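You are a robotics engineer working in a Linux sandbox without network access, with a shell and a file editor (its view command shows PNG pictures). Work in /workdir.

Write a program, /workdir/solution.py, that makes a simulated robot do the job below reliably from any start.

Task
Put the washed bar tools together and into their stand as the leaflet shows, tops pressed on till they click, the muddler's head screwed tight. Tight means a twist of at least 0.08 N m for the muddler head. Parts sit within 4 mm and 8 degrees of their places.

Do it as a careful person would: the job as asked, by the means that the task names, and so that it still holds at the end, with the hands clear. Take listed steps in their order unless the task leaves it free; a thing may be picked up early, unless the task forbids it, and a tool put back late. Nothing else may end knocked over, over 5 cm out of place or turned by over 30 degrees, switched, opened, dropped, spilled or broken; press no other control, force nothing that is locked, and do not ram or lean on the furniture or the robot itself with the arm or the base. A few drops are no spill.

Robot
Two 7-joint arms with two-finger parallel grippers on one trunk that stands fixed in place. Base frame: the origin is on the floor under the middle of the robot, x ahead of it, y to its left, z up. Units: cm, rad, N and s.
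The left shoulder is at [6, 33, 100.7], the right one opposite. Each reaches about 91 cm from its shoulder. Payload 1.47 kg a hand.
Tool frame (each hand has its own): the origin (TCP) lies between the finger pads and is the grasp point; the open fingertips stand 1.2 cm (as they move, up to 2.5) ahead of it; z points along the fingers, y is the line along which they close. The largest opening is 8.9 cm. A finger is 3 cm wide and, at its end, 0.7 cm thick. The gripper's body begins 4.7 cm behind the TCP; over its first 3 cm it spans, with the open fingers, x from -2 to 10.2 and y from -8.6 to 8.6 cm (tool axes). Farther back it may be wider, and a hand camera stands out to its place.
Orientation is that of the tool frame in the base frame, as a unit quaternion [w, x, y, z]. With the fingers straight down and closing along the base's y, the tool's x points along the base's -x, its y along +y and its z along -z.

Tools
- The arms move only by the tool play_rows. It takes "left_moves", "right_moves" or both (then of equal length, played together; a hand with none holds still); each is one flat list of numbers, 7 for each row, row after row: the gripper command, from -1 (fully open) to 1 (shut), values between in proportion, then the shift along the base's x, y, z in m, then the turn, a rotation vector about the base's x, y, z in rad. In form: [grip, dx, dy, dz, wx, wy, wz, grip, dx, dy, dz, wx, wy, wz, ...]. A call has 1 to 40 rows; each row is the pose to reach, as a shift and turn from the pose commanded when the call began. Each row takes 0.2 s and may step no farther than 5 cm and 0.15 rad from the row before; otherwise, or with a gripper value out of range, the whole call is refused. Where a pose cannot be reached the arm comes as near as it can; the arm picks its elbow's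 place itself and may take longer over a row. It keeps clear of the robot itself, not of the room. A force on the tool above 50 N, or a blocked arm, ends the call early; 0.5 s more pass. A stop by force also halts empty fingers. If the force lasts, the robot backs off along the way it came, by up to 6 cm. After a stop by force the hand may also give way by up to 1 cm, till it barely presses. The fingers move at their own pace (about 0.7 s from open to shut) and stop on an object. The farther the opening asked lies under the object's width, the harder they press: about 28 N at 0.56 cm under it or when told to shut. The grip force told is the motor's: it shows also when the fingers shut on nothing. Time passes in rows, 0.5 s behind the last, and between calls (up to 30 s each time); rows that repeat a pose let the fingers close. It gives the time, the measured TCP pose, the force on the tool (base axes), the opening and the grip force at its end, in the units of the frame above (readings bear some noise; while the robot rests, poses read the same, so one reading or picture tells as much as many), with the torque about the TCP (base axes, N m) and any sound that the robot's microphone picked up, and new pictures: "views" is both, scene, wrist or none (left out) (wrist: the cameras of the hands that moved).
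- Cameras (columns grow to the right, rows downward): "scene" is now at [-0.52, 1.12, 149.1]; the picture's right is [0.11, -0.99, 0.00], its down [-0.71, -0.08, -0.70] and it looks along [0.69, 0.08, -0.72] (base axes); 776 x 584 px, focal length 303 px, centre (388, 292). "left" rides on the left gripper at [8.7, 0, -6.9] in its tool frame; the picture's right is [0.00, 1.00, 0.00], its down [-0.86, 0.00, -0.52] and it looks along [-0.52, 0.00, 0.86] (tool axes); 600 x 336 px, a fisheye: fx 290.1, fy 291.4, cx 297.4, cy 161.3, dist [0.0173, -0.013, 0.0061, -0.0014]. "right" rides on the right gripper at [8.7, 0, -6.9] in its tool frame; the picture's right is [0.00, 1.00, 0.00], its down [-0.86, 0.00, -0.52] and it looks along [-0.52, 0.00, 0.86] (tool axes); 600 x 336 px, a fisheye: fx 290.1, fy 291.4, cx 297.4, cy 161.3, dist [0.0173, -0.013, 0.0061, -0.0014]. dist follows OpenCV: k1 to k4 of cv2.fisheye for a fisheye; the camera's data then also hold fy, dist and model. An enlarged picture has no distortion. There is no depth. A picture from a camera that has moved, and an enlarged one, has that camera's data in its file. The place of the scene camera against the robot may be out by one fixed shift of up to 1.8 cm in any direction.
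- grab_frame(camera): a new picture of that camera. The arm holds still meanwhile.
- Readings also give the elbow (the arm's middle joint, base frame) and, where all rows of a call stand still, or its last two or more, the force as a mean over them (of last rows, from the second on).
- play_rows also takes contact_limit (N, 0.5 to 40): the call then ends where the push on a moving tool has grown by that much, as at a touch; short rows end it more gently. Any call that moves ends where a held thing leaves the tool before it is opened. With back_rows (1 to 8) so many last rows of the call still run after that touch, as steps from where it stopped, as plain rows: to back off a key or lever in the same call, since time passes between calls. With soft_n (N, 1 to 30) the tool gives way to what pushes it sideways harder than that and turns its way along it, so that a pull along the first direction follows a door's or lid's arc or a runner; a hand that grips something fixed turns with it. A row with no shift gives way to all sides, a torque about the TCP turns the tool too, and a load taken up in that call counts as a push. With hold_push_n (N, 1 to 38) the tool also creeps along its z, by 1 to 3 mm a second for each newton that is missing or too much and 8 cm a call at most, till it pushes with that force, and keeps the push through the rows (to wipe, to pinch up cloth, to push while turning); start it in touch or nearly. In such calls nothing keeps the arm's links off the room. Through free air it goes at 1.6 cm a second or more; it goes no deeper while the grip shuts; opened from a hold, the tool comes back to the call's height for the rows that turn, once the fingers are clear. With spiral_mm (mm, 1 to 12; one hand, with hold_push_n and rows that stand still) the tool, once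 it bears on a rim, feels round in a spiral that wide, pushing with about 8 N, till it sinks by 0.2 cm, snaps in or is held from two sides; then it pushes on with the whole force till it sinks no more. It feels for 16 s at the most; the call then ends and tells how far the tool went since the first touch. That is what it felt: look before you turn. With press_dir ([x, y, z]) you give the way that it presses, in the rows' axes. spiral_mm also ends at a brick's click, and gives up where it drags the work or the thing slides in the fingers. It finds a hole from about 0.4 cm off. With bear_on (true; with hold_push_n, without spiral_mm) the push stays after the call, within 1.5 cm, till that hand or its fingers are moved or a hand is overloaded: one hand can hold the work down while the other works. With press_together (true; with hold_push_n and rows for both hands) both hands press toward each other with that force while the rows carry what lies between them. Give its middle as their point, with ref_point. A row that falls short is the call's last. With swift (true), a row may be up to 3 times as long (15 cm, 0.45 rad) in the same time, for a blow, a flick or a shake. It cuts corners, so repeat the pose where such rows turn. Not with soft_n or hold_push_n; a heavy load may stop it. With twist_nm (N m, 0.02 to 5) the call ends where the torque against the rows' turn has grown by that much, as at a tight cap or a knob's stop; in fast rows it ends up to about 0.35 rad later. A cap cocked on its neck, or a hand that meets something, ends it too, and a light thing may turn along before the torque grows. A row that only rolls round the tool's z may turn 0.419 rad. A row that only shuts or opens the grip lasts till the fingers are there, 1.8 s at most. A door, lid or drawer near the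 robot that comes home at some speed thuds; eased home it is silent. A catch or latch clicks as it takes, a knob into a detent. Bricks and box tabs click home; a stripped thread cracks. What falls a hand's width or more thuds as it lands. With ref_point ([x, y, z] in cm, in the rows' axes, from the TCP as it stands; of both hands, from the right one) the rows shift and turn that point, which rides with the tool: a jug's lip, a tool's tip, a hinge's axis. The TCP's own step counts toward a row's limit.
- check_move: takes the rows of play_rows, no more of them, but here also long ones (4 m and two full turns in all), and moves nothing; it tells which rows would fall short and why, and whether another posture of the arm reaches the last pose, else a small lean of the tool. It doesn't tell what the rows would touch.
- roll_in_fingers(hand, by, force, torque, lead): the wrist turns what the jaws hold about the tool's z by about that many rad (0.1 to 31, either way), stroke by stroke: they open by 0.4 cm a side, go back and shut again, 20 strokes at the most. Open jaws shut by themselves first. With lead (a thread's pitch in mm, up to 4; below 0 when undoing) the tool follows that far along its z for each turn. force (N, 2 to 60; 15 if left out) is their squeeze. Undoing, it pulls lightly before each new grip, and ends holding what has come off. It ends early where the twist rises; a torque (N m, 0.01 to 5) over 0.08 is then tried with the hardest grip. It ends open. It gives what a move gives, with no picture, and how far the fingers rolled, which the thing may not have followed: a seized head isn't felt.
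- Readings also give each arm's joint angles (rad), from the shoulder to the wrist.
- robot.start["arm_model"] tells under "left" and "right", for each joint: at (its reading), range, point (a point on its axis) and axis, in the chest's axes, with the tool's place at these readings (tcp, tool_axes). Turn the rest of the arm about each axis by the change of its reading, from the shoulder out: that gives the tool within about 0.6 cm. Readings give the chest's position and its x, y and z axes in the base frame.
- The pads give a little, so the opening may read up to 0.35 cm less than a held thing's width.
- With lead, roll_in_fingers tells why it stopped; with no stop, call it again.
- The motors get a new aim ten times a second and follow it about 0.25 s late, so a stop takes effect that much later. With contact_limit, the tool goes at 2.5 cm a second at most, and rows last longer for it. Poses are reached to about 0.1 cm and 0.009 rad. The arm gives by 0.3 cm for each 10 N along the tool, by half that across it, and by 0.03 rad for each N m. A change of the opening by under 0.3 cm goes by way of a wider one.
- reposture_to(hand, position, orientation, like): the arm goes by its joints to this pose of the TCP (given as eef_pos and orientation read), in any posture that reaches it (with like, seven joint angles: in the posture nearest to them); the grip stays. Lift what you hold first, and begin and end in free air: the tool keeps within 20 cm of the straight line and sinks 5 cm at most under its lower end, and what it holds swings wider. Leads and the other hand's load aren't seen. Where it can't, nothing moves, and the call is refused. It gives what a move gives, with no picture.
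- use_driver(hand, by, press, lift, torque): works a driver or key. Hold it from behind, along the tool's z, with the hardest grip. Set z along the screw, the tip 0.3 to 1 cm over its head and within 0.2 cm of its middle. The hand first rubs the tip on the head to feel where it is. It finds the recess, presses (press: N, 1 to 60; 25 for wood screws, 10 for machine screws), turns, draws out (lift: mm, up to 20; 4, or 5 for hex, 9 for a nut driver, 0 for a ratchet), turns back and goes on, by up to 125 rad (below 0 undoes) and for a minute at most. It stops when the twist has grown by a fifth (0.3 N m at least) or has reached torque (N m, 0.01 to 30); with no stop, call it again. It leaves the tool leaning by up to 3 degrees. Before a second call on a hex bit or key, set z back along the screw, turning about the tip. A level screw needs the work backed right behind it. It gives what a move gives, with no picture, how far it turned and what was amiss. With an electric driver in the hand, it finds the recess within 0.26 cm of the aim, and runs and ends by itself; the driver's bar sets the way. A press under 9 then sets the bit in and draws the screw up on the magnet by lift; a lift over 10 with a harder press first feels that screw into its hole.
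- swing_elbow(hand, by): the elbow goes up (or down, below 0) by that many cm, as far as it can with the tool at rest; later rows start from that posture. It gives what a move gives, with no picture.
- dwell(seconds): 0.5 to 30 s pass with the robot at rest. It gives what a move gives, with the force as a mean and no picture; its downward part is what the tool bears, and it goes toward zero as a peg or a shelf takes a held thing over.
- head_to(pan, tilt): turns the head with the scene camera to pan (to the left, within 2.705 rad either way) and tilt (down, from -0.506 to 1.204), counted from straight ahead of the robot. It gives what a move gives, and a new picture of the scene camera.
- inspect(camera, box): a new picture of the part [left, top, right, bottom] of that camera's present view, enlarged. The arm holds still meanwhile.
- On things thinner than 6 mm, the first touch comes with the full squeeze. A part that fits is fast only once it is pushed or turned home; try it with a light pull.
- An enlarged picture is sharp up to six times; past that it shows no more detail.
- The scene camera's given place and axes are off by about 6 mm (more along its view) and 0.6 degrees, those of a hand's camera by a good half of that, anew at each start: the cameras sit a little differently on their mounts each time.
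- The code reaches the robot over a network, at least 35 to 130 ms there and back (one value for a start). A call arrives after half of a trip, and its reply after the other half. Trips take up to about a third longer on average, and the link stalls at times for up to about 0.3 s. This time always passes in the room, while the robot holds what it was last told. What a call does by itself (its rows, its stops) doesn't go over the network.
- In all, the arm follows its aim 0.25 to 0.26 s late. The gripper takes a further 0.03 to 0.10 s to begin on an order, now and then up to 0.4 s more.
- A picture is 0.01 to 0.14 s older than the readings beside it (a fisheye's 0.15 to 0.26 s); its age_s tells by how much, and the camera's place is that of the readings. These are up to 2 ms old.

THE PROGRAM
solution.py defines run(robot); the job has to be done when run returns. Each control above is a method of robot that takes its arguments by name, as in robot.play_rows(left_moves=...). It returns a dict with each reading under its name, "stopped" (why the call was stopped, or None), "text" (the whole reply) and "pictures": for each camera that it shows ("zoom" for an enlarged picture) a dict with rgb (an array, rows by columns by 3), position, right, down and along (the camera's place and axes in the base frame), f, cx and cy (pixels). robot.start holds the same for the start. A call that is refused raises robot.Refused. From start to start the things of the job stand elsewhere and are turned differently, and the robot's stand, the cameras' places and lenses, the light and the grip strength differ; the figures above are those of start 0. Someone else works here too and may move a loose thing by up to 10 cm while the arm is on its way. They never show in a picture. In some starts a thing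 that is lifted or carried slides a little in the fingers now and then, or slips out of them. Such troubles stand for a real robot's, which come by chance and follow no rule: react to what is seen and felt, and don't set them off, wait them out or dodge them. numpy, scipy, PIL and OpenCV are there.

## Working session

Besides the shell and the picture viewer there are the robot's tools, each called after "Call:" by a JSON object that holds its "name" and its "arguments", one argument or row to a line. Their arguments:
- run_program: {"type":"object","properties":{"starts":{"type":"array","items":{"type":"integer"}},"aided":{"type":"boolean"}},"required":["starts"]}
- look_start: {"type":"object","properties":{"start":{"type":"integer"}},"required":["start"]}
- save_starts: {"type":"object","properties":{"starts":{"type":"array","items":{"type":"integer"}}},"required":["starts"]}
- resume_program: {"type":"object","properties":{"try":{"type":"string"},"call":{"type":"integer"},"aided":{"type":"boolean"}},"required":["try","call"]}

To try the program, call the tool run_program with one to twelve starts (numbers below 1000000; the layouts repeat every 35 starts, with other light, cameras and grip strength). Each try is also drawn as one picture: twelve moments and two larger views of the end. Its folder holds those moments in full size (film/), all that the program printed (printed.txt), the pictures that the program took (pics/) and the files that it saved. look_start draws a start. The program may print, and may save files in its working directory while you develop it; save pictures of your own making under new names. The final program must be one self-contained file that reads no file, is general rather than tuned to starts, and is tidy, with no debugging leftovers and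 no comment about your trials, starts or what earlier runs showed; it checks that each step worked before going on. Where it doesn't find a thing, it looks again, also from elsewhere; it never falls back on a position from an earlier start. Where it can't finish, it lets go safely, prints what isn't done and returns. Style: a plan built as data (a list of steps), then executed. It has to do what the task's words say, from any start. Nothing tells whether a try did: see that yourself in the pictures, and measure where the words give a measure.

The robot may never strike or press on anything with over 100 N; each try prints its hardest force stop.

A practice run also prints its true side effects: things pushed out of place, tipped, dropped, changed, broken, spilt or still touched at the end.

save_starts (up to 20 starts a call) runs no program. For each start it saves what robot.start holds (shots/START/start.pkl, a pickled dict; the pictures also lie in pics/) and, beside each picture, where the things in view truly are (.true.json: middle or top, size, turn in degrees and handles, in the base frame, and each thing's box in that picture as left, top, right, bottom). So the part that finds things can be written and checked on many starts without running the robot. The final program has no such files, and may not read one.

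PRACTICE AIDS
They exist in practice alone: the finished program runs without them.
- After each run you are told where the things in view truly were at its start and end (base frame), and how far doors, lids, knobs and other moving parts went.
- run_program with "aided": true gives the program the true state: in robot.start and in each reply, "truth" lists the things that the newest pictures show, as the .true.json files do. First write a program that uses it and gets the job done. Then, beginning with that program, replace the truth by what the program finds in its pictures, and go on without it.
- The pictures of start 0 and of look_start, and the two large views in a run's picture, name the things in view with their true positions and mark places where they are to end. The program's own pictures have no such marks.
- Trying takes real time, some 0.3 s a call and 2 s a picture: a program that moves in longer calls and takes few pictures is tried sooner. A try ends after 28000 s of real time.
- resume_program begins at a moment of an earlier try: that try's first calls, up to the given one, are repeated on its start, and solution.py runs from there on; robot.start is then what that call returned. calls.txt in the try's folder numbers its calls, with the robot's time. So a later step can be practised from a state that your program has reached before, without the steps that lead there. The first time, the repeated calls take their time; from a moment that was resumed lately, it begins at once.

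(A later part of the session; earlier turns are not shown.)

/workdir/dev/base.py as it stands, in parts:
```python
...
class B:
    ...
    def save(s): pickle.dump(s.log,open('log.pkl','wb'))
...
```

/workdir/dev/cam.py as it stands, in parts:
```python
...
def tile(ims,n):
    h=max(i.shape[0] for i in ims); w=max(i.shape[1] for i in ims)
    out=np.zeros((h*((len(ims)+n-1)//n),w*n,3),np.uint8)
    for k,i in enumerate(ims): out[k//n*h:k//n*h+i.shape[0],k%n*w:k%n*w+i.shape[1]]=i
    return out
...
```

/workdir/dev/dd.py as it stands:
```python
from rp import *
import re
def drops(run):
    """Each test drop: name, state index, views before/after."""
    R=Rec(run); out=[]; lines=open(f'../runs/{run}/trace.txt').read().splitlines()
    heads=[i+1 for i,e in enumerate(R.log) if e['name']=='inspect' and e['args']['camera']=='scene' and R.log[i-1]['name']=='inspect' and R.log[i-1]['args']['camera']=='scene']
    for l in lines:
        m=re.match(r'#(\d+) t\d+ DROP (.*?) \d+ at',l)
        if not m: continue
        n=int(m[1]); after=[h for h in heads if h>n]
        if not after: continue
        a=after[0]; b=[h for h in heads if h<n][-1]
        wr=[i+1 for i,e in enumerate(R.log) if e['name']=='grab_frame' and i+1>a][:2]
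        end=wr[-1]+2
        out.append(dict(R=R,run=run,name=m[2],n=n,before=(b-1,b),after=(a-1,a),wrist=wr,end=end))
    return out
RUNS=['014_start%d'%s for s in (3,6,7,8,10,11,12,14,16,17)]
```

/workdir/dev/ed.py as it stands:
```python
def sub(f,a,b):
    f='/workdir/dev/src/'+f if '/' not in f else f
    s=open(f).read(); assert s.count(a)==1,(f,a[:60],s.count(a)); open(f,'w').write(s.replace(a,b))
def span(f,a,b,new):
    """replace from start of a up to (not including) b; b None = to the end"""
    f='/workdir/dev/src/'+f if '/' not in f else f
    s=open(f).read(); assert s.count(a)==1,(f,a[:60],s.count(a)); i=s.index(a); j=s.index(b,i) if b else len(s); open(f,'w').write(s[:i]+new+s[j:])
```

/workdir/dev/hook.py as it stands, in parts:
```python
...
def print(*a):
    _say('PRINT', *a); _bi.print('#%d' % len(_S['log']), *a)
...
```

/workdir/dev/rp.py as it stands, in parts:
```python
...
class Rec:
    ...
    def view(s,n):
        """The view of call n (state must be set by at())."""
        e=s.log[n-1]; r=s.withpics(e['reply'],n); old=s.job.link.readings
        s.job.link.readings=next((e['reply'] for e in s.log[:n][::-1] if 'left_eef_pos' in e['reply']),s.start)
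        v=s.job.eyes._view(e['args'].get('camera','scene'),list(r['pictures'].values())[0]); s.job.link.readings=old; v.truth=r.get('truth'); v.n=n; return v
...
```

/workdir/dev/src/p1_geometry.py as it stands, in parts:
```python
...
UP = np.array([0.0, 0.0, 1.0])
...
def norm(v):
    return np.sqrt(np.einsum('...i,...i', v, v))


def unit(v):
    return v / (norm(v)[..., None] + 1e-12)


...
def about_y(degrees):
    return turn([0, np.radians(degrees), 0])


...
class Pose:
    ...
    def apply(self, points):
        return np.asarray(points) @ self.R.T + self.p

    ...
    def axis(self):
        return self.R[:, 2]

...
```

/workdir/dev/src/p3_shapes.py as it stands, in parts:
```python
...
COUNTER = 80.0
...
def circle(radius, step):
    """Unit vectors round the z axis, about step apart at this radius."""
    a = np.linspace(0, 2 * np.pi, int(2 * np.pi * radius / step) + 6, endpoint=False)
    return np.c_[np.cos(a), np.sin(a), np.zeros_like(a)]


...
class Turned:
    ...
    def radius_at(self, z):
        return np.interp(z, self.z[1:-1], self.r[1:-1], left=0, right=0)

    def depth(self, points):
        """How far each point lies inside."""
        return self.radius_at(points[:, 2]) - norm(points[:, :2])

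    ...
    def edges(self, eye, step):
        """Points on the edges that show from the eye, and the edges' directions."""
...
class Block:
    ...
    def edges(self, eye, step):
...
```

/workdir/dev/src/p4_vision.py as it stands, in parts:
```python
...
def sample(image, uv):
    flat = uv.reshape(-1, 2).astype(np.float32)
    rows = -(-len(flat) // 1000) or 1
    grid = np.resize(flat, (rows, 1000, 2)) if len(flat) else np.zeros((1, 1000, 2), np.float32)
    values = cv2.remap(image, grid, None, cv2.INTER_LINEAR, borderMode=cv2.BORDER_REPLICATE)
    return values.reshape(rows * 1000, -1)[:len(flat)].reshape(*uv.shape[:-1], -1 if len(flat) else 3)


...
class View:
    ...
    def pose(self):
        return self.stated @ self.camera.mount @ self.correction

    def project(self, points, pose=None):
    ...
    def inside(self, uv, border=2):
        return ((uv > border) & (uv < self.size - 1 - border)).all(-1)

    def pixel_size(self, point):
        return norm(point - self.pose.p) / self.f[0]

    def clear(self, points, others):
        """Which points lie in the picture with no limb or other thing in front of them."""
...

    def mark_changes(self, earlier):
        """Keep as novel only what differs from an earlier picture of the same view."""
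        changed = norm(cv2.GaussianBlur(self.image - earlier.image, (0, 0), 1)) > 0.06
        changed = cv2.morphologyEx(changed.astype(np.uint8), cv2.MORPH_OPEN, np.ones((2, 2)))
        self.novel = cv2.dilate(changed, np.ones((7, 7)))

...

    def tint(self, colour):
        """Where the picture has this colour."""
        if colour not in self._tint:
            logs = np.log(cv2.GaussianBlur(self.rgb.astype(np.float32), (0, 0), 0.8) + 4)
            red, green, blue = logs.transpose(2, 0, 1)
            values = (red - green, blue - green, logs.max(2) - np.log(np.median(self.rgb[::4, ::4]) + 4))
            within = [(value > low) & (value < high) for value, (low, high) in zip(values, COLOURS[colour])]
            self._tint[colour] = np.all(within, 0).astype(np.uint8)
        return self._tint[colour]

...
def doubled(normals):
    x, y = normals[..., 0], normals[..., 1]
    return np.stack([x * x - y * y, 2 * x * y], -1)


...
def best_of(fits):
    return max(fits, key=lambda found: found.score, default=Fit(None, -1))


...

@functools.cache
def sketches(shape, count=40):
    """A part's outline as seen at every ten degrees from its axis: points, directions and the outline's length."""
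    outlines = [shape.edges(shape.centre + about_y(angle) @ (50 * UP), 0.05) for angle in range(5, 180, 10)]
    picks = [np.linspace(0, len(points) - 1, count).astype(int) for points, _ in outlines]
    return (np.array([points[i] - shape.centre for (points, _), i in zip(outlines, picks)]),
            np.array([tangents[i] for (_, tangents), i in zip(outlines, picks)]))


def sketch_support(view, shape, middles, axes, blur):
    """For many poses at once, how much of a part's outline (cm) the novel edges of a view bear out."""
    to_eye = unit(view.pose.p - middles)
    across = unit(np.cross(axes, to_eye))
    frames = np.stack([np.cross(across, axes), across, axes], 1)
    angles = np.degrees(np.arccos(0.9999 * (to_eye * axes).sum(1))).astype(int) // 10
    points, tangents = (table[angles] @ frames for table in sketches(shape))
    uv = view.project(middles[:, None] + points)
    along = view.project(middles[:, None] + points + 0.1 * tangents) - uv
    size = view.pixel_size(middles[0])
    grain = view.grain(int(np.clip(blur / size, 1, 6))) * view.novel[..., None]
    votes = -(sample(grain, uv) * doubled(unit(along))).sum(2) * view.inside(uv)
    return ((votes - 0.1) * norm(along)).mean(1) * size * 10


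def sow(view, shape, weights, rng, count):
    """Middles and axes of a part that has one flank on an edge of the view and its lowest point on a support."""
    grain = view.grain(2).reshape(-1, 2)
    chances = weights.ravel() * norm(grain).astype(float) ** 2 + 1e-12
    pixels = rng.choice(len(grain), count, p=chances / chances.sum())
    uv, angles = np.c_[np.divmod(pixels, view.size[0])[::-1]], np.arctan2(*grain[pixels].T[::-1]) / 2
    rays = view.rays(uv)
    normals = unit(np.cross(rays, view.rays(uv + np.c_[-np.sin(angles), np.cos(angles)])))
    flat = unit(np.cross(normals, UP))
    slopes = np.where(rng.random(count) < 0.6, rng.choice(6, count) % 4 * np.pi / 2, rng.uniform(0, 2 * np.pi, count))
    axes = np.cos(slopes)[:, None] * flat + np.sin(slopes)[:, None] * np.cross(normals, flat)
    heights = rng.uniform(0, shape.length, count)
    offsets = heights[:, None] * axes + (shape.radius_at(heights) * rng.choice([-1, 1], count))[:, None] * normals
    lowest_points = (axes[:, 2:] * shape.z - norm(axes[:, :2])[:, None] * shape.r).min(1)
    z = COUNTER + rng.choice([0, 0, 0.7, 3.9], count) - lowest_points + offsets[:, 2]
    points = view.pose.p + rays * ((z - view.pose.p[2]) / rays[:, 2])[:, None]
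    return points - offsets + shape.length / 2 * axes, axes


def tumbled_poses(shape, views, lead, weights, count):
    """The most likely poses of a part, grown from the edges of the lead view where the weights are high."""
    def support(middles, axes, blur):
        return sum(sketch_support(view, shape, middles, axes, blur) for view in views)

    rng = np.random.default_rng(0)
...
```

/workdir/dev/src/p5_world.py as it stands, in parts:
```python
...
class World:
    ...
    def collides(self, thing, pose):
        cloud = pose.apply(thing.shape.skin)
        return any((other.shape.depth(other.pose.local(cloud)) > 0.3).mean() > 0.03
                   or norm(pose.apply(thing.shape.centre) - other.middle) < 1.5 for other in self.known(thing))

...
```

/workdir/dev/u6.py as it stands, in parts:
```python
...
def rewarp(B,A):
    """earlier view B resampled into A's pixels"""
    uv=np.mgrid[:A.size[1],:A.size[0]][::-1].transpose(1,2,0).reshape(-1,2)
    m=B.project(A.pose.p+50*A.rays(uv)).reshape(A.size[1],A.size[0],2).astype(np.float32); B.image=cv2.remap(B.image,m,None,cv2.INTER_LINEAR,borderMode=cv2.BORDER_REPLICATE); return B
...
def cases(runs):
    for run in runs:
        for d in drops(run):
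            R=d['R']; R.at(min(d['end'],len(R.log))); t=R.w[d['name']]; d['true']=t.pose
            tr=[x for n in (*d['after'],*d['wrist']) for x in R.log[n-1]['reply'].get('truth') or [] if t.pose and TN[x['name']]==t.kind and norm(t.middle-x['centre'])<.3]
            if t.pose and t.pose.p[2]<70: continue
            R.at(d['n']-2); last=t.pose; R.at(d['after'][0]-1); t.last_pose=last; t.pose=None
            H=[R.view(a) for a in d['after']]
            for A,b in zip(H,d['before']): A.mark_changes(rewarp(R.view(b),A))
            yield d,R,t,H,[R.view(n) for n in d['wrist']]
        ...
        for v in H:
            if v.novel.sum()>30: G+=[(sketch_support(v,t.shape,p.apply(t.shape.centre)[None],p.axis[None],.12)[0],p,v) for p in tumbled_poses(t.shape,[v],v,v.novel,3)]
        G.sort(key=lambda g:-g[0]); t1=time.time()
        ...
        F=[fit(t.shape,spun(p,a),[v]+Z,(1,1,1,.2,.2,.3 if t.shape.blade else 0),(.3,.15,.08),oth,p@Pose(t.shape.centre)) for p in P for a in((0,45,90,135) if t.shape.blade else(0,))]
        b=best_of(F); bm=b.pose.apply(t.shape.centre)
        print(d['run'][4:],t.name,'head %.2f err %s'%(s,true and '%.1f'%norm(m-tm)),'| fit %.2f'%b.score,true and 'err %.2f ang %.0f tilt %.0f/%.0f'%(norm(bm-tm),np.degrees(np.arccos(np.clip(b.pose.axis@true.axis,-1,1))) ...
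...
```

```bash
cd /workdir/dev; export OMP_NUM_THREADS=1; python3 - <<'EOF'
from ed import *
span('p4_vision.py','    def mark_changes(','    def tint(','''    def past_limbs(self):
        """Where an enlarged picture looks past the robot onto the counter."""
        uv = np.mgrid[3:self.size[1]:6, 3:self.size[0]:6][::-1].transpose(1, 2, 0)
        rays, eye = self.rays(uv.reshape(-1, 2)), self.pose.p
        shown = self.clear(eye + rays * (COUNTER - eye[2]) / np.minimum(rays[:, 2:], -0.1), ()).reshape(uv.shape[:2])
        return cv2.erode(cv2.resize(shown.astype(np.uint8), self.size), np.ones((25, 25)))

    def mark_changes(self, earlier):
        """Keep as novel only what differs from an earlier picture of the same view."""
        changed = norm(cv2.GaussianBlur(self.image - earlier.image, (0, 0), 1)) > 0.06
        changed = cv2.morphologyEx(changed.astype(np.uint8), cv2.MORPH_OPEN, np.ones((2, 2)))
        self.novel = cv2.dilate(changed, np.ones((7, 7))) & self.past_limbs() & earlier.past_limbs()

    def mark_known(self, things):
        """Keep as novel only what the things and the robot do not account for."""
        self.novel = self.past_limbs()
        for thing in things:
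            others = [other for other in things if other is not thing]
            for u, v in self.outline(thing.shape, thing.pose, others, spacing=2)[1]:
                cv2.circle(self.novel, (round(u), round(v)), round(0.12 / self.pixel_size(thing.middle)) + 1, 0, -1)

''')
span('p4_vision.py','@functools.cache\ndef sketches','def sow(','''@functools.cache
def sketches(shape, count=40, step=0.02):
    """A part's outline as seen at every ten degrees from its axis: points, and the piece that each stands for."""
    points, pieces = [], []
    for angle in range(5, 180, 10):
        outline, tangents = shape.edges(shape.centre + about_y(angle) @ (50 * UP), step)
        picks = np.linspace(0, len(outline) - 1, count).astype(int)
        points.append(outline[picks] - shape.centre)
        pieces.append(tangents[picks] * step * len(outline) / count)
    return np.array(points), np.array(pieces)


def sketch_support(view, shape, middles, axes, blur):
    """For many poses at once, how much of a part's outline (cm) the novel edges of a view bear out."""
    to_eye = unit(view.pose.p - middles)
    across = unit(np.cross(axes, to_eye))
    frames = np.stack([np.cross(across, axes), across, axes], 1)
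    angles = np.degrees(np.arccos(0.9999 * (to_eye * axes).sum(1))).astype(int) // 10
    points, pieces = (table[angles] @ frames for table in sketches(shape))
    uv = view.project(middles[:, None] + points)
    along = view.project(middles[:, None] + points + pieces) - uv
    grain = view.grain(int(np.clip(blur / view.pixel_size(middles.mean(0)), 1, 6))) * view.novel[..., None]
    votes = -(sample(grain, uv) * doubled(unit(along))).sum(2) * view.inside(uv)
    return ((votes - 0.15) * norm(along)).sum(1) * view.pixel_size(middles)


''')
sub('p4_vision.py','''    lowest_points = (axes[:, 2:] * shape.z - norm(axes[:, :2])[:, None] * shape.r).min(1)
    z = COUNTER + rng.choice([0, 0, 0.7, 3.9], count) - lowest_points + offsets[:, 2]
    points = view.pose.p + rays * ((z - view.pose.p[2]) / rays[:, 2])[:, None]
    return points - offsets + shape.length / 2 * axes, axes
''','''    z = COUNTER + rng.choice([0, 0, 0.7, 3.9], count) + shape.sag(axes) + offsets[:, 2]
    return view.pose.p + rays * (z[:, None] - view.pose.p[2]) / rays[:, 2:] - offsets, axes
''')
sub('p4_vision.py','''    heights = rng.uniform(0, shape.length, count)
    offsets = heights[:, None] * axes + (shape.radius_at(heights) * rng.choice([-1, 1], count))[:, None] * normals
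''','''    heights, sides = rng.uniform(0, shape.length, (count, 1)), rng.choice([-1, 1], (count, 1))
    offsets = (heights - shape.length / 2) * axes + sides * shape.radius_at(heights) * normals
''')
sub('p4_vision.py','''        return sum(sketch_support(view, shape, middles, axes, blur) for view in views)
''','''        off_supports = np.maximum(0, np.abs(middles[:, 2] - shape.sag(axes) - COUNTER - 2) - 2.1)
        return sum(sketch_support(view, shape, middles, axes, blur) - 5 * off_supports for view in views)
''')
sub('p3_shapes.py','''    def depth(self, points):
        """How far each point lies inside."""
        return self.radius_at''','''    def sag(self, axes):
        """How far the lowest point lies under the middle, for each direction of the axis."""
        return (norm(axes[:, :2])[:, None] * self.r - axes[:, 2:] * (self.z - self.length / 2)).max(1)

    def depth(self, points):
        """How far each point lies inside."""
        return self.radius_at''')
sub('/workdir/dev/u6.py',"        b=best_of(F);","        F=[f for f in F if f.pose.apply(t.shape.skin)[:,2].min()>COUNTER-.4 and not R.w.collides(t,f.pose)] or F\n        b=best_of(F);")
EOF
(timeout 570 python3 u6.py 0 > /tmp/o1 2>&1 &  timeout 570 python3 u6.py 1 > /tmp/o2 2>&1; wait); cat /tmp/o1 /tmp/o2
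```

```text
start3 head head 11.28 err 100.6 | fit 0.23 err 95.51 ang 63 tilt 86/90 [0.21 0.19 0.22 0.23 0.16] 2 2 0s
start3 pick 1 head 15.66 err 53.9 | fit 0.35 err 52.54 ang 84 tilt 74/135 [0.14 0.26 0.15 0.35 0.3 ] 2 2 0s
start3 pick 2 head 16.25 err 63.3 | fit 0.77 err 66.78 ang 18 tilt 79/87 [0.58 0.47 0.16 0.77 0.08] 2 2 0s
start3 cap head 16.59 err 0.3 | fit 0.75 err 0.05 ang 1 tilt 1/0 [0.75 0.7  0.5  0.47 0.69] 2 2 0s
start3 reamer head 24.75 err 3.2 | fit 0.73 err 0.36 ang 1 tilt 85/84 [0.73 0.65 0.64 0.61 0.64] 2 2 1s
start3 pourer head 5.61 err None | fit 0.25 None [0.13 0.21 0.25] 2 2 0s
start7 stirrer 2 head 34.55 err 77.8 | fit 0.60 err 72.84 ang 87 tilt 13/79 [0.15 0.16 0.59 0.6  0.21 0.18] 2 2 2s
start7 handle head 23.55 err 0.1 | fit 0.89 err 0.06 ang 0 tilt 0/0 [0.89 0.68 0.77 0.71 0.6 ] 2 2 0s
start7 head head 9.98 err 6.2 | fit 0.71 err 0.28 ang 5 tilt 5/0 [0.71 0.68 0.61 0.58 0.51] 2 2 0s
start7 pick 1 head 12.12 err 91.7 | fit 0.22 err 89.41 ang 87 tilt 92/6 [0.04 0.18 0.22 0.21 0.17] 2 2 0s
start7 pick 2 head 14.11 err 89.6 | fit 0.42 err 78.29 ang 79 tilt 71/87 [0.23 0.26 0.12 0.36 0.42] 2 2 0s
start10 head head 10.80 err 1.2 | fit 0.59 err 0.12 ang 2 tilt 2/0 [0.59 0.52 0.58 0.42 0.39] 2 2 0s
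start10 pick 1 head 14.10 err 49.9 | fit 0.52 err 41.45 ang 110 tilt 141/87 [0.44 0.52 0.49 0.4  0.42] 2 2 0s
start10 pick 2 head 8.11 err 2.3 | fit 0.60 err 0.07 ang 1 tilt 120/119 [0.6] 2 3 0s
start10 cap head 15.54 err 0.4 | fit 0.79 err 0.05 ang 1 tilt 1/0 [0.79 0.69 0.77 0.13 0.51] 2 2 0s
start10 reamer head 19.43 err 5.4 | fit 0.69 err 0.11 ang 0 tilt 0/0 [0.69 0.52 0.69 0.45] 2 3 0s
start12 pick 1 head 19.29 err 74.6 | fit 0.80 err 74.44 ang 91 tilt 104/87 [0.8  0.21 0.31 0.35 0.12] 2 3 0s
start12 pick 2 head 17.87 err 78.8 | fit 0.58 err 77.93 ang 87 tilt 72/87 [0.12 0.3  0.58 0.42 0.29] 2 3 1s
start12 cap head 15.03 err 41.5 | fit 0.52 err 41.44 ang 72 tilt 25/90 [0.1  0.11 0.11 0.52 0.42] 2 3 0s
start12 reamer head 21.48 err 70.0 | fit 0.39 err 66.55 ang 120 tilt 127/84 [0.39 0.32 0.27 0.34 0.33] 2 3 0s
start16 pick 1 head 19.12 err 78.8 | fit 0.66 err 70.27 ang 70 tilt 97/87 [0.61 0.63 0.62 0.63 0.66] 2 3 0s
start16 pick 2 head 12.31 err 71.6 | fit 0.39 err 57.16 ang 67 tilt 134/87 [0.35 0.39 0.3  0.32 0.39] 2 3 0s
start16 reamer head 18.57 err 0.4 | fit 0.76 err 0.10 ang 1 tilt 86/86 [0.76 0.73 0.56 0.15] 2 3 1s
start16 pourer head 8.11 err None | fit 0.38 None [0.31 0.38 0.31 0.24 0.27] 2 2 0s
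start6 stirrer 2 head 31.88 err 56.8 | fit 0.38 err 46.20 ang 131 tilt 101/33 [0.28 0.26 0.28 0.3  0.36 0.37] 2 2 2s
start6 handle head 23.27 err 47.0 | fit 0.50 err 44.04 ang 90 tilt 90/0 [0.48 0.5  0.49] 2 2 0s
start6 head head 10.16 err 12.2 | fit 0.51 err 11.24 ang 93 tilt 130/90 [0.46 0.37 0.44 0.49 0.51] 2 2 0s
start6 pick 2 head 17.04 err 85.0 | fit 0.54 err 81.52 ang 103 tilt 103/0 [0.45 0.54 0.4  0.47 0.34] 2 2 0s
start6 cap head 10.14 err 2.8 | fit 0.48 err 2.22 ang 14 tilt 14/0 [0.   0.   0.48 0.   0.38] 2 2 0s
start8 handle head 21.87 err 93.6 | fit 0.05 err 99.36 ang 102 tilt 102/0 [0.04 0.05 0.03 0.03 0.03] 2 2 1s
start8 pick 1 head 17.80 err 81.6 | fit 0.34 err 84.46 ang 82 tilt 83/2 [0.05 0.34 0.11 0.32] 2 2 0s
start8 pick 2 head 15.39 err 1.9 | fit 0.65 err 0.12 ang 2 tilt 87/87 [0.65 0.57 0.07 0.08] 2 2 0s
start8 cap head 17.02 err 1.8 | fit 0.84 err 0.10 ang 2 tilt 2/0 [0.84 0.66] 2 2 0s
start8 reamer head 18.08 err 67.7 | fit 0.48 err 65.72 ang 60 tilt 60/0 [0.34 0.33 0.48 0.39 0.39] 2 2 0s
start11 handle head 23.83 err 56.3 | fit 0.14 err 62.29 ang 133 tilt 93/40 [0.13 0.14 0.12 0.13 0.12] 2 2 0s
start11 head head 11.57 err 1.1 | fit 0.68 err 0.39 ang 179 tilt 1/180 [0.68 0.58 0.51 0.4  0.37] 2 2 0s
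start11 pick 1 head 17.37 err 69.7 | fit 0.61 err 69.89 ang 10 tilt 88/87 [0.56 0.58 0.13 0.17 0.61] 2 2 0s
start11 pick 2 head 15.58 err 65.3 | fit 0.64 err 60.93 ang 16 tilt 95/87 [0.51 0.61 0.64 0.19 0.56] 3 3 0s
start11 cap head 18.10 err 2.4 | fit 0.85 err 0.04 ang 1 tilt 1/0 [0.85 0.8  0.66 0.36] 2 2 0s
start11 reamer head 17.77 err 1.0 | fit 0.77 err 0.12 ang 1 tilt 84/84 [0.77 0.77 0.77 0.7  0.69] 2 3 1s
start14 body head 26.38 err 64.5 | fit 0.25 err 71.03 ang 78 tilt 78/0 [0.25 0.17 0.04 0.19 0.04] 2 3 1s
start14 stirrer 2 head 24.75 err 88.2 | fit 0.09 err 87.70 ang 70 tilt 92/107 [0.09 0.09 0.08 0.08 0.08] 2 3 2s
start14 handle head 21.72 err 1.1 | fit 0.81 err 0.17 ang 1 tilt 90/90 [0.73 0.79 0.81 0.73] 2 3 0s
start14 head head 9.52 err 5.4 | fit 0.65 err 0.14 ang 4 tilt 4/0 [0.65] 2 3 0s
start14 pick 1 head 12.87 err 32.2 | fit 0.45 err 27.81 ang 136 tilt 131/5 [ 0.03 -0.37  0.45  0.2   0.13] 2 3 1s
start14 pick 2 head 16.51 err 66.2 | fit 0.56 err 68.12 ang 103 tilt 102/5 [0.48 0.43 0.56 0.42 0.48] 2 3 0s
start17 stirrer 2 head 34.39 err 67.8 | fit 0.37 err 48.17 ang 70 tilt 85/79 [0.1  0.1  0.11 0.1  0.23 0.26] 2 3 2s
start17 handle head 20.70 err 2.4 | fit 0.80 err 0.08 ang 0 tilt 90/90 [0.8 0.8 0.8] 2 3 0s
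start17 head head 9.84 err 0.6 | fit 0.76 err 0.13 ang 3 tilt 3/0 [0.76 0.56 0.39] 2 2 0s
start17 pick 1 head 16.12 err 73.0 | fit 0.36 err 59.35 ang 88 tilt 85/3 [0.22 0.2  0.25 0.36 0.08] 2 2 0s
start17 pick 2 head 15.79 err 67.8 | fit 0.76 err 69.87 ang 169 tilt 89/87 [0.76 0.73 0.13 0.64 0.76] 2 2 0s
```

```bash
cd /workdir/dev; export OMP_NUM_THREADS=1; cat > u7.py <<'EOF'
from u6 import *
ims=[]
want={('014_start17','pick 1'),('014_start14','body'),('014_start8','handle'),('014_start12','pick 1'),('014_start3','pick 2')}
for d,R,t,H,W in cases(sorted({w[0] for w in want})):
    if (d['run'],t.name) not in want: continue
    print(d['run'],t.name,[R.log[n-1]['args']['box'] for n in d['before']+d['after']])
    for v in H:
        im=gam(v.rgb,.7); im[v.novel>0]=im[v.novel>0]//2+np.array([0,0,127],np.uint8)
        for p in tumbled_poses(t.shape,[v],v,v.novel,1):
            for u in v.outline(t.shape,p)[1]: cv2.circle(im,(int(u[0]),int(u[1])),1,(0,255,0),-1)
        ims.append(cv2.resize(im,None,fx=.75,fy=.75,interpolation=cv2.INTER_AREA))
save(tile(ims,2))
EOF
python3 u7.py
```

```text
014_start12 pick 1 [[111, 217, 381, 380], [324, 218, 588, 380], [114, 218, 381, 379], [325, 218, 585, 379]]
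014_start14 body [[106, 234, 379, 401], [321, 234, 588, 401], [100, 232, 380, 403], [321, 233, 592, 403]]
014_start17 pick 1 [[161, 246, 462, 437], [397, 246, 706, 437], [161, 246, 462, 437], [397, 246, 706, 437]]
014_start3 pick 2 [[190, 246, 418, 388], [374, 246, 599, 388], [190, 246, 418, 388], [374, 246, 599, 388]]
014_start8 handle [[139, 239, 396, 400], [346, 239, 602, 400], [137, 239, 396, 401], [346, 239, 603, 401]]
```

View /tmp/a.png

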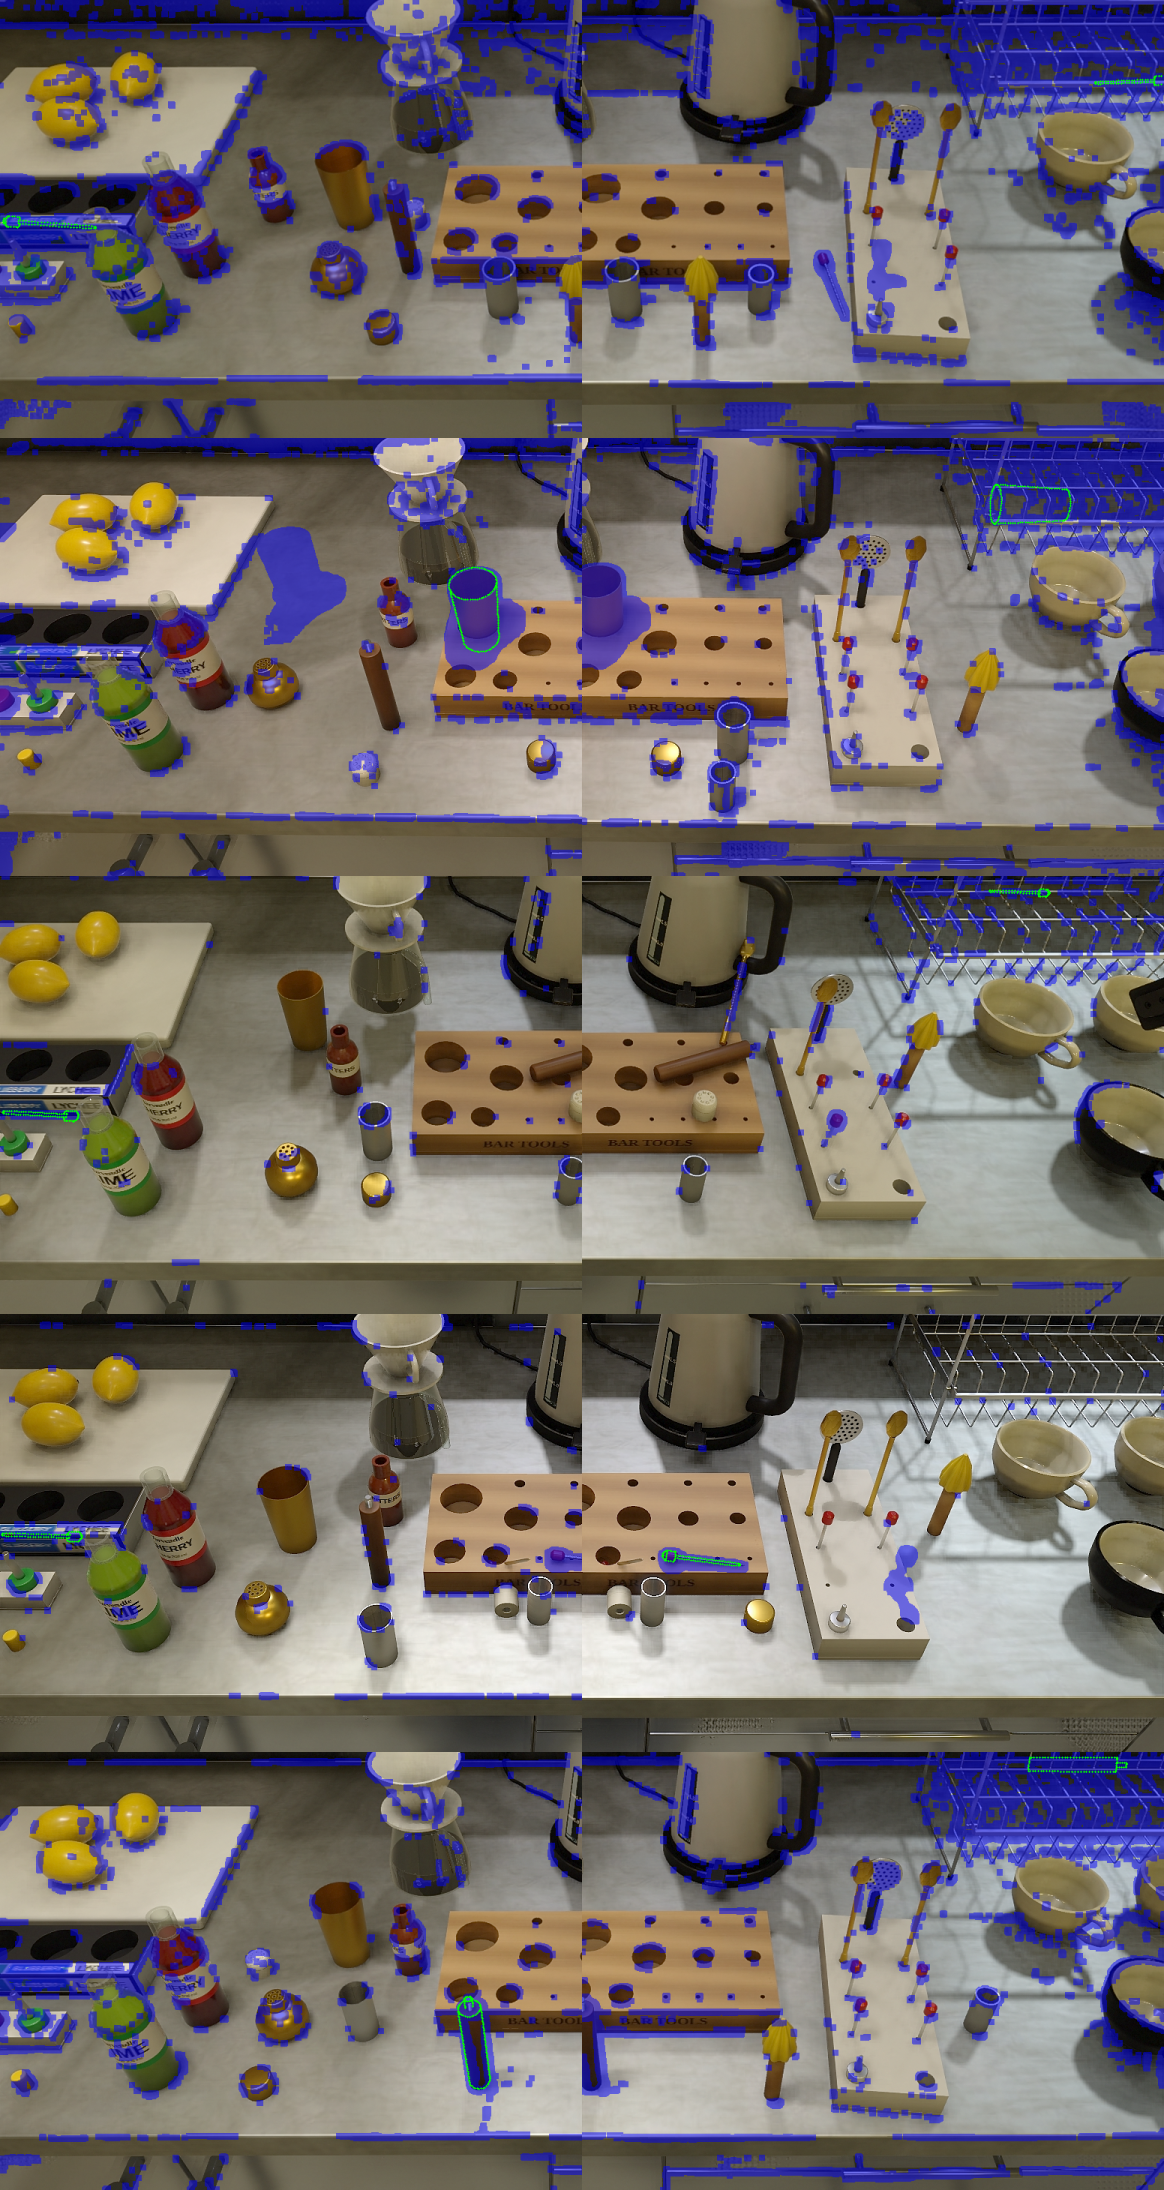

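```bash
cd /workdir/dev; export OMP_NUM_THREADS=1; python3 - <<'EOF'
from ed import *
span('p4_vision.py','        changed = norm(cv2.GaussianBlur(self.image - earlier','        self.novel = cv2.dilate','''        low, high = (spread(earlier.image, np.ones((3, 3))) for spread in (cv2.erode, cv2.dilate))
        changed = (norm(cv2.GaussianBlur(self.image - np.clip(self.image, low, high), (0, 0), 1)) > 0.04).astype(np.uint8)
        _, labels, stats, _ = cv2.connectedComponentsWithStats(changed)
        changed &= stats[labels, cv2.CC_STAT_AREA] > 25
''')
sub('/workdir/dev/u6.py',"A.mark_changes(rewarp(R.view(b),A))","A.mark_changes(R.view(b) if R.log[b-1]['args']==R.log[A.n-1]['args'] else rewarp(R.view(b),A))")
sub('/workdir/dev/u6.py',"            if v.novel.sum()>30: G+=[(sketch_support(v,t.shape,p.apply(t.shape.centre)[None],p.axis[None],.12)[0],p,v)","            if v.novel.sum()>30: G+=[(sketch_support(v,t.shape,p.apply(t.shape.centre)[None],p.axis[None],.12)[0]/(1+(norm((p.p-t.last_pose.p)[:2])/35)**2),p,v)")
EOF
python3 u7.py; (timeout 570 python3 u6.py 0 > /tmp/o1 2>&1 &  timeout 570 python3 u6.py 1 > /tmp/o2 2>&1; wait); cat /tmp/o1 /tmp/o2
```

```text
014_start12 pick 1 [[111, 217, 381, 380], [324, 218, 588, 380], [114, 218, 381, 379], [325, 218, 585, 379]]
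014_start14 body [[106, 234, 379, 401], [321, 234, 588, 401], [100, 232, 380, 403], [321, 233, 592, 403]]
014_start17 pick 1 [[161, 246, 462, 437], [397, 246, 706, 437], [161, 246, 462, 437], [397, 246, 706, 437]]
014_start3 pick 2 [[190, 246, 418, 388], [374, 246, 599, 388], [190, 246, 418, 388], [374, 246, 599, 388]]
014_start8 handle [[139, 239, 396, 400], [346, 239, 602, 400], [137, 239, 396, 401], [346, 239, 603, 401]]
start3 head head 10.36 err 0.4 | fit 0.58 err 0.29 ang 74 tilt 164/90 [0.57 0.57 0.44 0.58 0.54] 2 2 1s
start3 pick 1 head 3.81 err 1.3 | fit 0.80 err 0.20 ang 1 tilt 135/135 [0.8  0.62 0.78 0.57] 2 3 0s
start3 pick 2 head 11.47 err 3.7 | fit 0.56 err 0.11 ang 3 tilt 86/87 [0.56] 2 3 0s
start3 cap head 16.25 err 0.2 | fit 0.70 err 0.05 ang 1 tilt 1/0 [0.7  0.7  0.59 0.57] 2 2 0s
start3 reamer head 23.88 err 4.6 | fit 0.73 err 0.36 ang 1 tilt 84/84 [0.73 0.67 0.72 0.66 0.64] 2 2 1s
start3 pourer head 4.86 err None | fit 0.21 None [0.21] 2 2 0s
start7 stirrer 2 head 7.26 err 64.8 | fit 0.43 err 63.38 ang 84 tilt 18/79 [0.18 0.23 0.2  0.17 0.29 0.31] 2 2 2s
start7 handle head 22.57 err 0.1 | fit 0.89 err 0.05 ang 0 tilt 0/0 [0.89 0.5  0.41] 1 2 0s
start7 head head 6.71 err 5.0 | fit 0.73 err 0.10 ang 2 tilt 2/0 [0.73 0.69 0.63 0.61 0.51] 2 2 0s
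start7 pick 1 head 5.65 err 1.3 | fit 0.73 err 0.11 ang 2 tilt 5/6 [0.72 0.73] 2 2 0s
start7 pick 2 head 8.95 err 1.4 | fit 0.61 err 0.10 ang 1 tilt 87/87 [0.61 0.6  0.51 0.13 0.09] 2 3 1s
start10 head head 10.64 err 1.0 | fit 0.59 err 0.10 ang 2 tilt 2/0 [0.59 0.46 0.41 0.48 0.42] 2 3 0s
start10 pick 1 head 7.47 err 3.9 | fit 0.53 err 0.17 ang 1 tilt 87/87 [0.53 0.08 0.08 0.09 0.08] 3 3 0s
start10 pick 2 head 7.86 err 1.1 | fit 0.63 err 0.15 ang 3 tilt 122/119 [0.63 0.57] 1 2 0s
start10 cap head 15.13 err 0.4 | fit 0.79 err 0.06 ang 2 tilt 2/0 [0.79 0.68 0.74 0.58 0.12] 2 3 0s
start10 reamer head 17.74 err 9.6 | fit 0.65 err 0.16 ang 0 tilt 0/0 [0.65 0.52 0.41] 2 3 0s
start12 pick 1 head 2.99 err 73.0 | fit 0.36 err 68.72 ang 73 tilt 94/87 [0.21 0.21 0.22 0.36 0.17] 2 2 0s
start12 pick 2 head 8.96 err 0.2 | fit 0.50 err 0.10 ang 2 tilt 88/87 [0.5  0.5  0.4  0.47 0.5 ] 2 2 1s
start12 cap head 14.02 err 0.6 | fit 0.78 err 0.14 ang 4 tilt 86/90 [0.78 0.43 0.77 0.45 0.34] 2 2 0s
start12 reamer head 13.32 err 7.3 | fit 0.71 err 0.13 ang 1 tilt 84/84 [0.71 0.71 0.67 0.68 0.66] 2 2 1s
start16 pick 1 head 3.02 err 78.2 | fit 0.32 err 78.75 ang 89 tilt 164/87 [0.06 0.32 0.07 0.31 0.08] 2 2 0s
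start16 pick 2 head 6.36 err 1.0 | fit 0.62 err 0.08 ang 1 tilt 88/87 [0.61 0.55 0.62 0.62 0.62] 2 2 0s
start16 reamer head 17.54 err 0.2 | fit 0.76 err 0.10 ang 1 tilt 86/86 [0.76 0.76 0.68 0.46] 2 2 1s
start16 pourer head 6.62 err None | fit 0.38 None [0.36 0.26 0.31 0.38 0.28] 2 2 0s
start6 stirrer 2 head 31.04 err 5.1 | fit 0.89 err 0.04 ang 2 tilt 33/33 [0.83 0.64 0.71 0.89 0.79 0.58] 2 2 3s
start6 handle head 22.79 err 0.1 | fit 0.91 err 0.05 ang 0 tilt 0/0 [0.91 0.8  0.73 0.79 0.63] 2 3 0s
start6 head head 9.34 err 12.1 | fit 0.52 err 11.16 ang 109 tilt 144/90 [0.47 0.48 0.47 0.47 0.52] 2 2 0s
start6 pick 2 head 10.44 err 19.9 | fit 0.33 err 19.32 ang 94 tilt 94/0 [0.33 0.09 0.07 0.06 0.22] 1 2 0s
start6 cap head 7.78 err 3.7 | fit 0.51 err 2.20 ang 3 tilt 3/0 [0.   0.   0.   0.51] 2 2 0s
start8 handle head 18.57 err 0.2 | fit 0.87 err 0.19 ang 1 tilt 1/0 [0.87 0.77 0.77 0.77 0.61] 2 3 0s
start8 pick 1 head 7.42 err 0.7 | fit 0.70 err 0.22 ang 3 tilt 1/2 [0.68 0.69 0.7 ] 2 2 0s
start8 pick 2 head 14.64 err 2.2 | fit 0.65 err 0.12 ang 2 tilt 87/87 [0.65 0.59 0.54 0.07 0.07] 2 2 0s
start8 cap head 13.99 err 3.5 | fit 0.85 err 0.11 ang 2 tilt 2/0 [0.84 0.85] 1 2 0s
start8 reamer head 10.42 err 7.5 | fit 0.60 err 0.15 ang 2 tilt 2/0 [0.6  0.6  0.59 0.6  0.59] 2 2 0s
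start11 handle head 15.96 err 0.9 | fit 0.77 err 0.09 ang 1 tilt 40/40 [0.75 0.77] 2 2 0s
start11 head head 11.53 err 2.2 | fit 0.68 err 0.40 ang 179 tilt 1/180 [0.68 0.57 0.48 0.34] 2 3 1s
start11 pick 1 head 13.26 err 0.7 | fit 0.70 err 0.12 ang 1 tilt 87/87 [0.7  0.65 0.61] 2 3 0s
start11 pick 2 head 10.57 err 0.3 | fit 0.72 err 0.13 ang 3 tilt 89/87 [0.71 0.71 0.72 0.45] 2 3 0s
start11 cap head 18.01 err 0.8 | fit 0.84 err 0.03 ang 1 tilt 1/0 [0.84 0.84] 1 2 0s
start11 reamer head 17.47 err 0.6 | fit 0.77 err 0.13 ang 0 tilt 84/84 [0.77 0.76 0.77] 1 3 0s
start14 body head 14.74 err 1.5 | fit 0.82 err 0.24 ang 2 tilt 2/0 [0.82] 2 2 0s
start14 stirrer 2 head 11.66 err 6.8 | fit 0.84 err 0.15 ang 3 tilt 107/107 [0.84 0.75 0.83 0.65 0.75 0.81] 1 3 2s
start14 handle head 16.45 err 1.1 | fit 0.80 err 0.17 ang 1 tilt 90/90 [0.73 0.8  0.73 0.73] 2 2 0s
start14 head head 6.83 err 0.8 | fit 0.66 err 0.15 ang 4 tilt 4/0 [0.66 0.64 0.59 0.59 0.57] 2 2 0s
start14 pick 1 head 4.81 err 3.1 | fit 0.24 err 2.58 ang 86 tilt 90/5 [0.24] 2 2 0s
start14 pick 2 head 5.61 err 25.5 | fit 0.33 err 24.67 ang 84 tilt 88/5 [0.33 0.28 0.21 0.3  0.22] 2 2 0s
start17 stirrer 2 head 9.23 err 58.4 | fit 0.51 err 65.06 ang 52 tilt 57/79 [0.1  0.12 0.12 0.1  0.45 0.1 ] 2 2 2s
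start17 handle head 13.28 err 3.2 | fit 0.80 err 0.09 ang 0 tilt 90/90 [0.8 0.8] 2 2 0s
start17 head head 9.26 err 0.1 | fit 0.75 err 0.24 ang 4 tilt 4/0 [0.75 0.65 0.5 ] 2 2 0s
start17 pick 1 head 0.98 err 85.1 | fit 0.21 err 80.26 ang 167 tilt 166/3 [0.21 0.04 0.05 0.21 0.19] 2 2 0s
start17 pick 2 head 13.05 err 0.6 | fit 0.45 err 0.13 ang 168 tilt 89/87 [0.45 0.41 0.08 0.07] 2 2 0s
```

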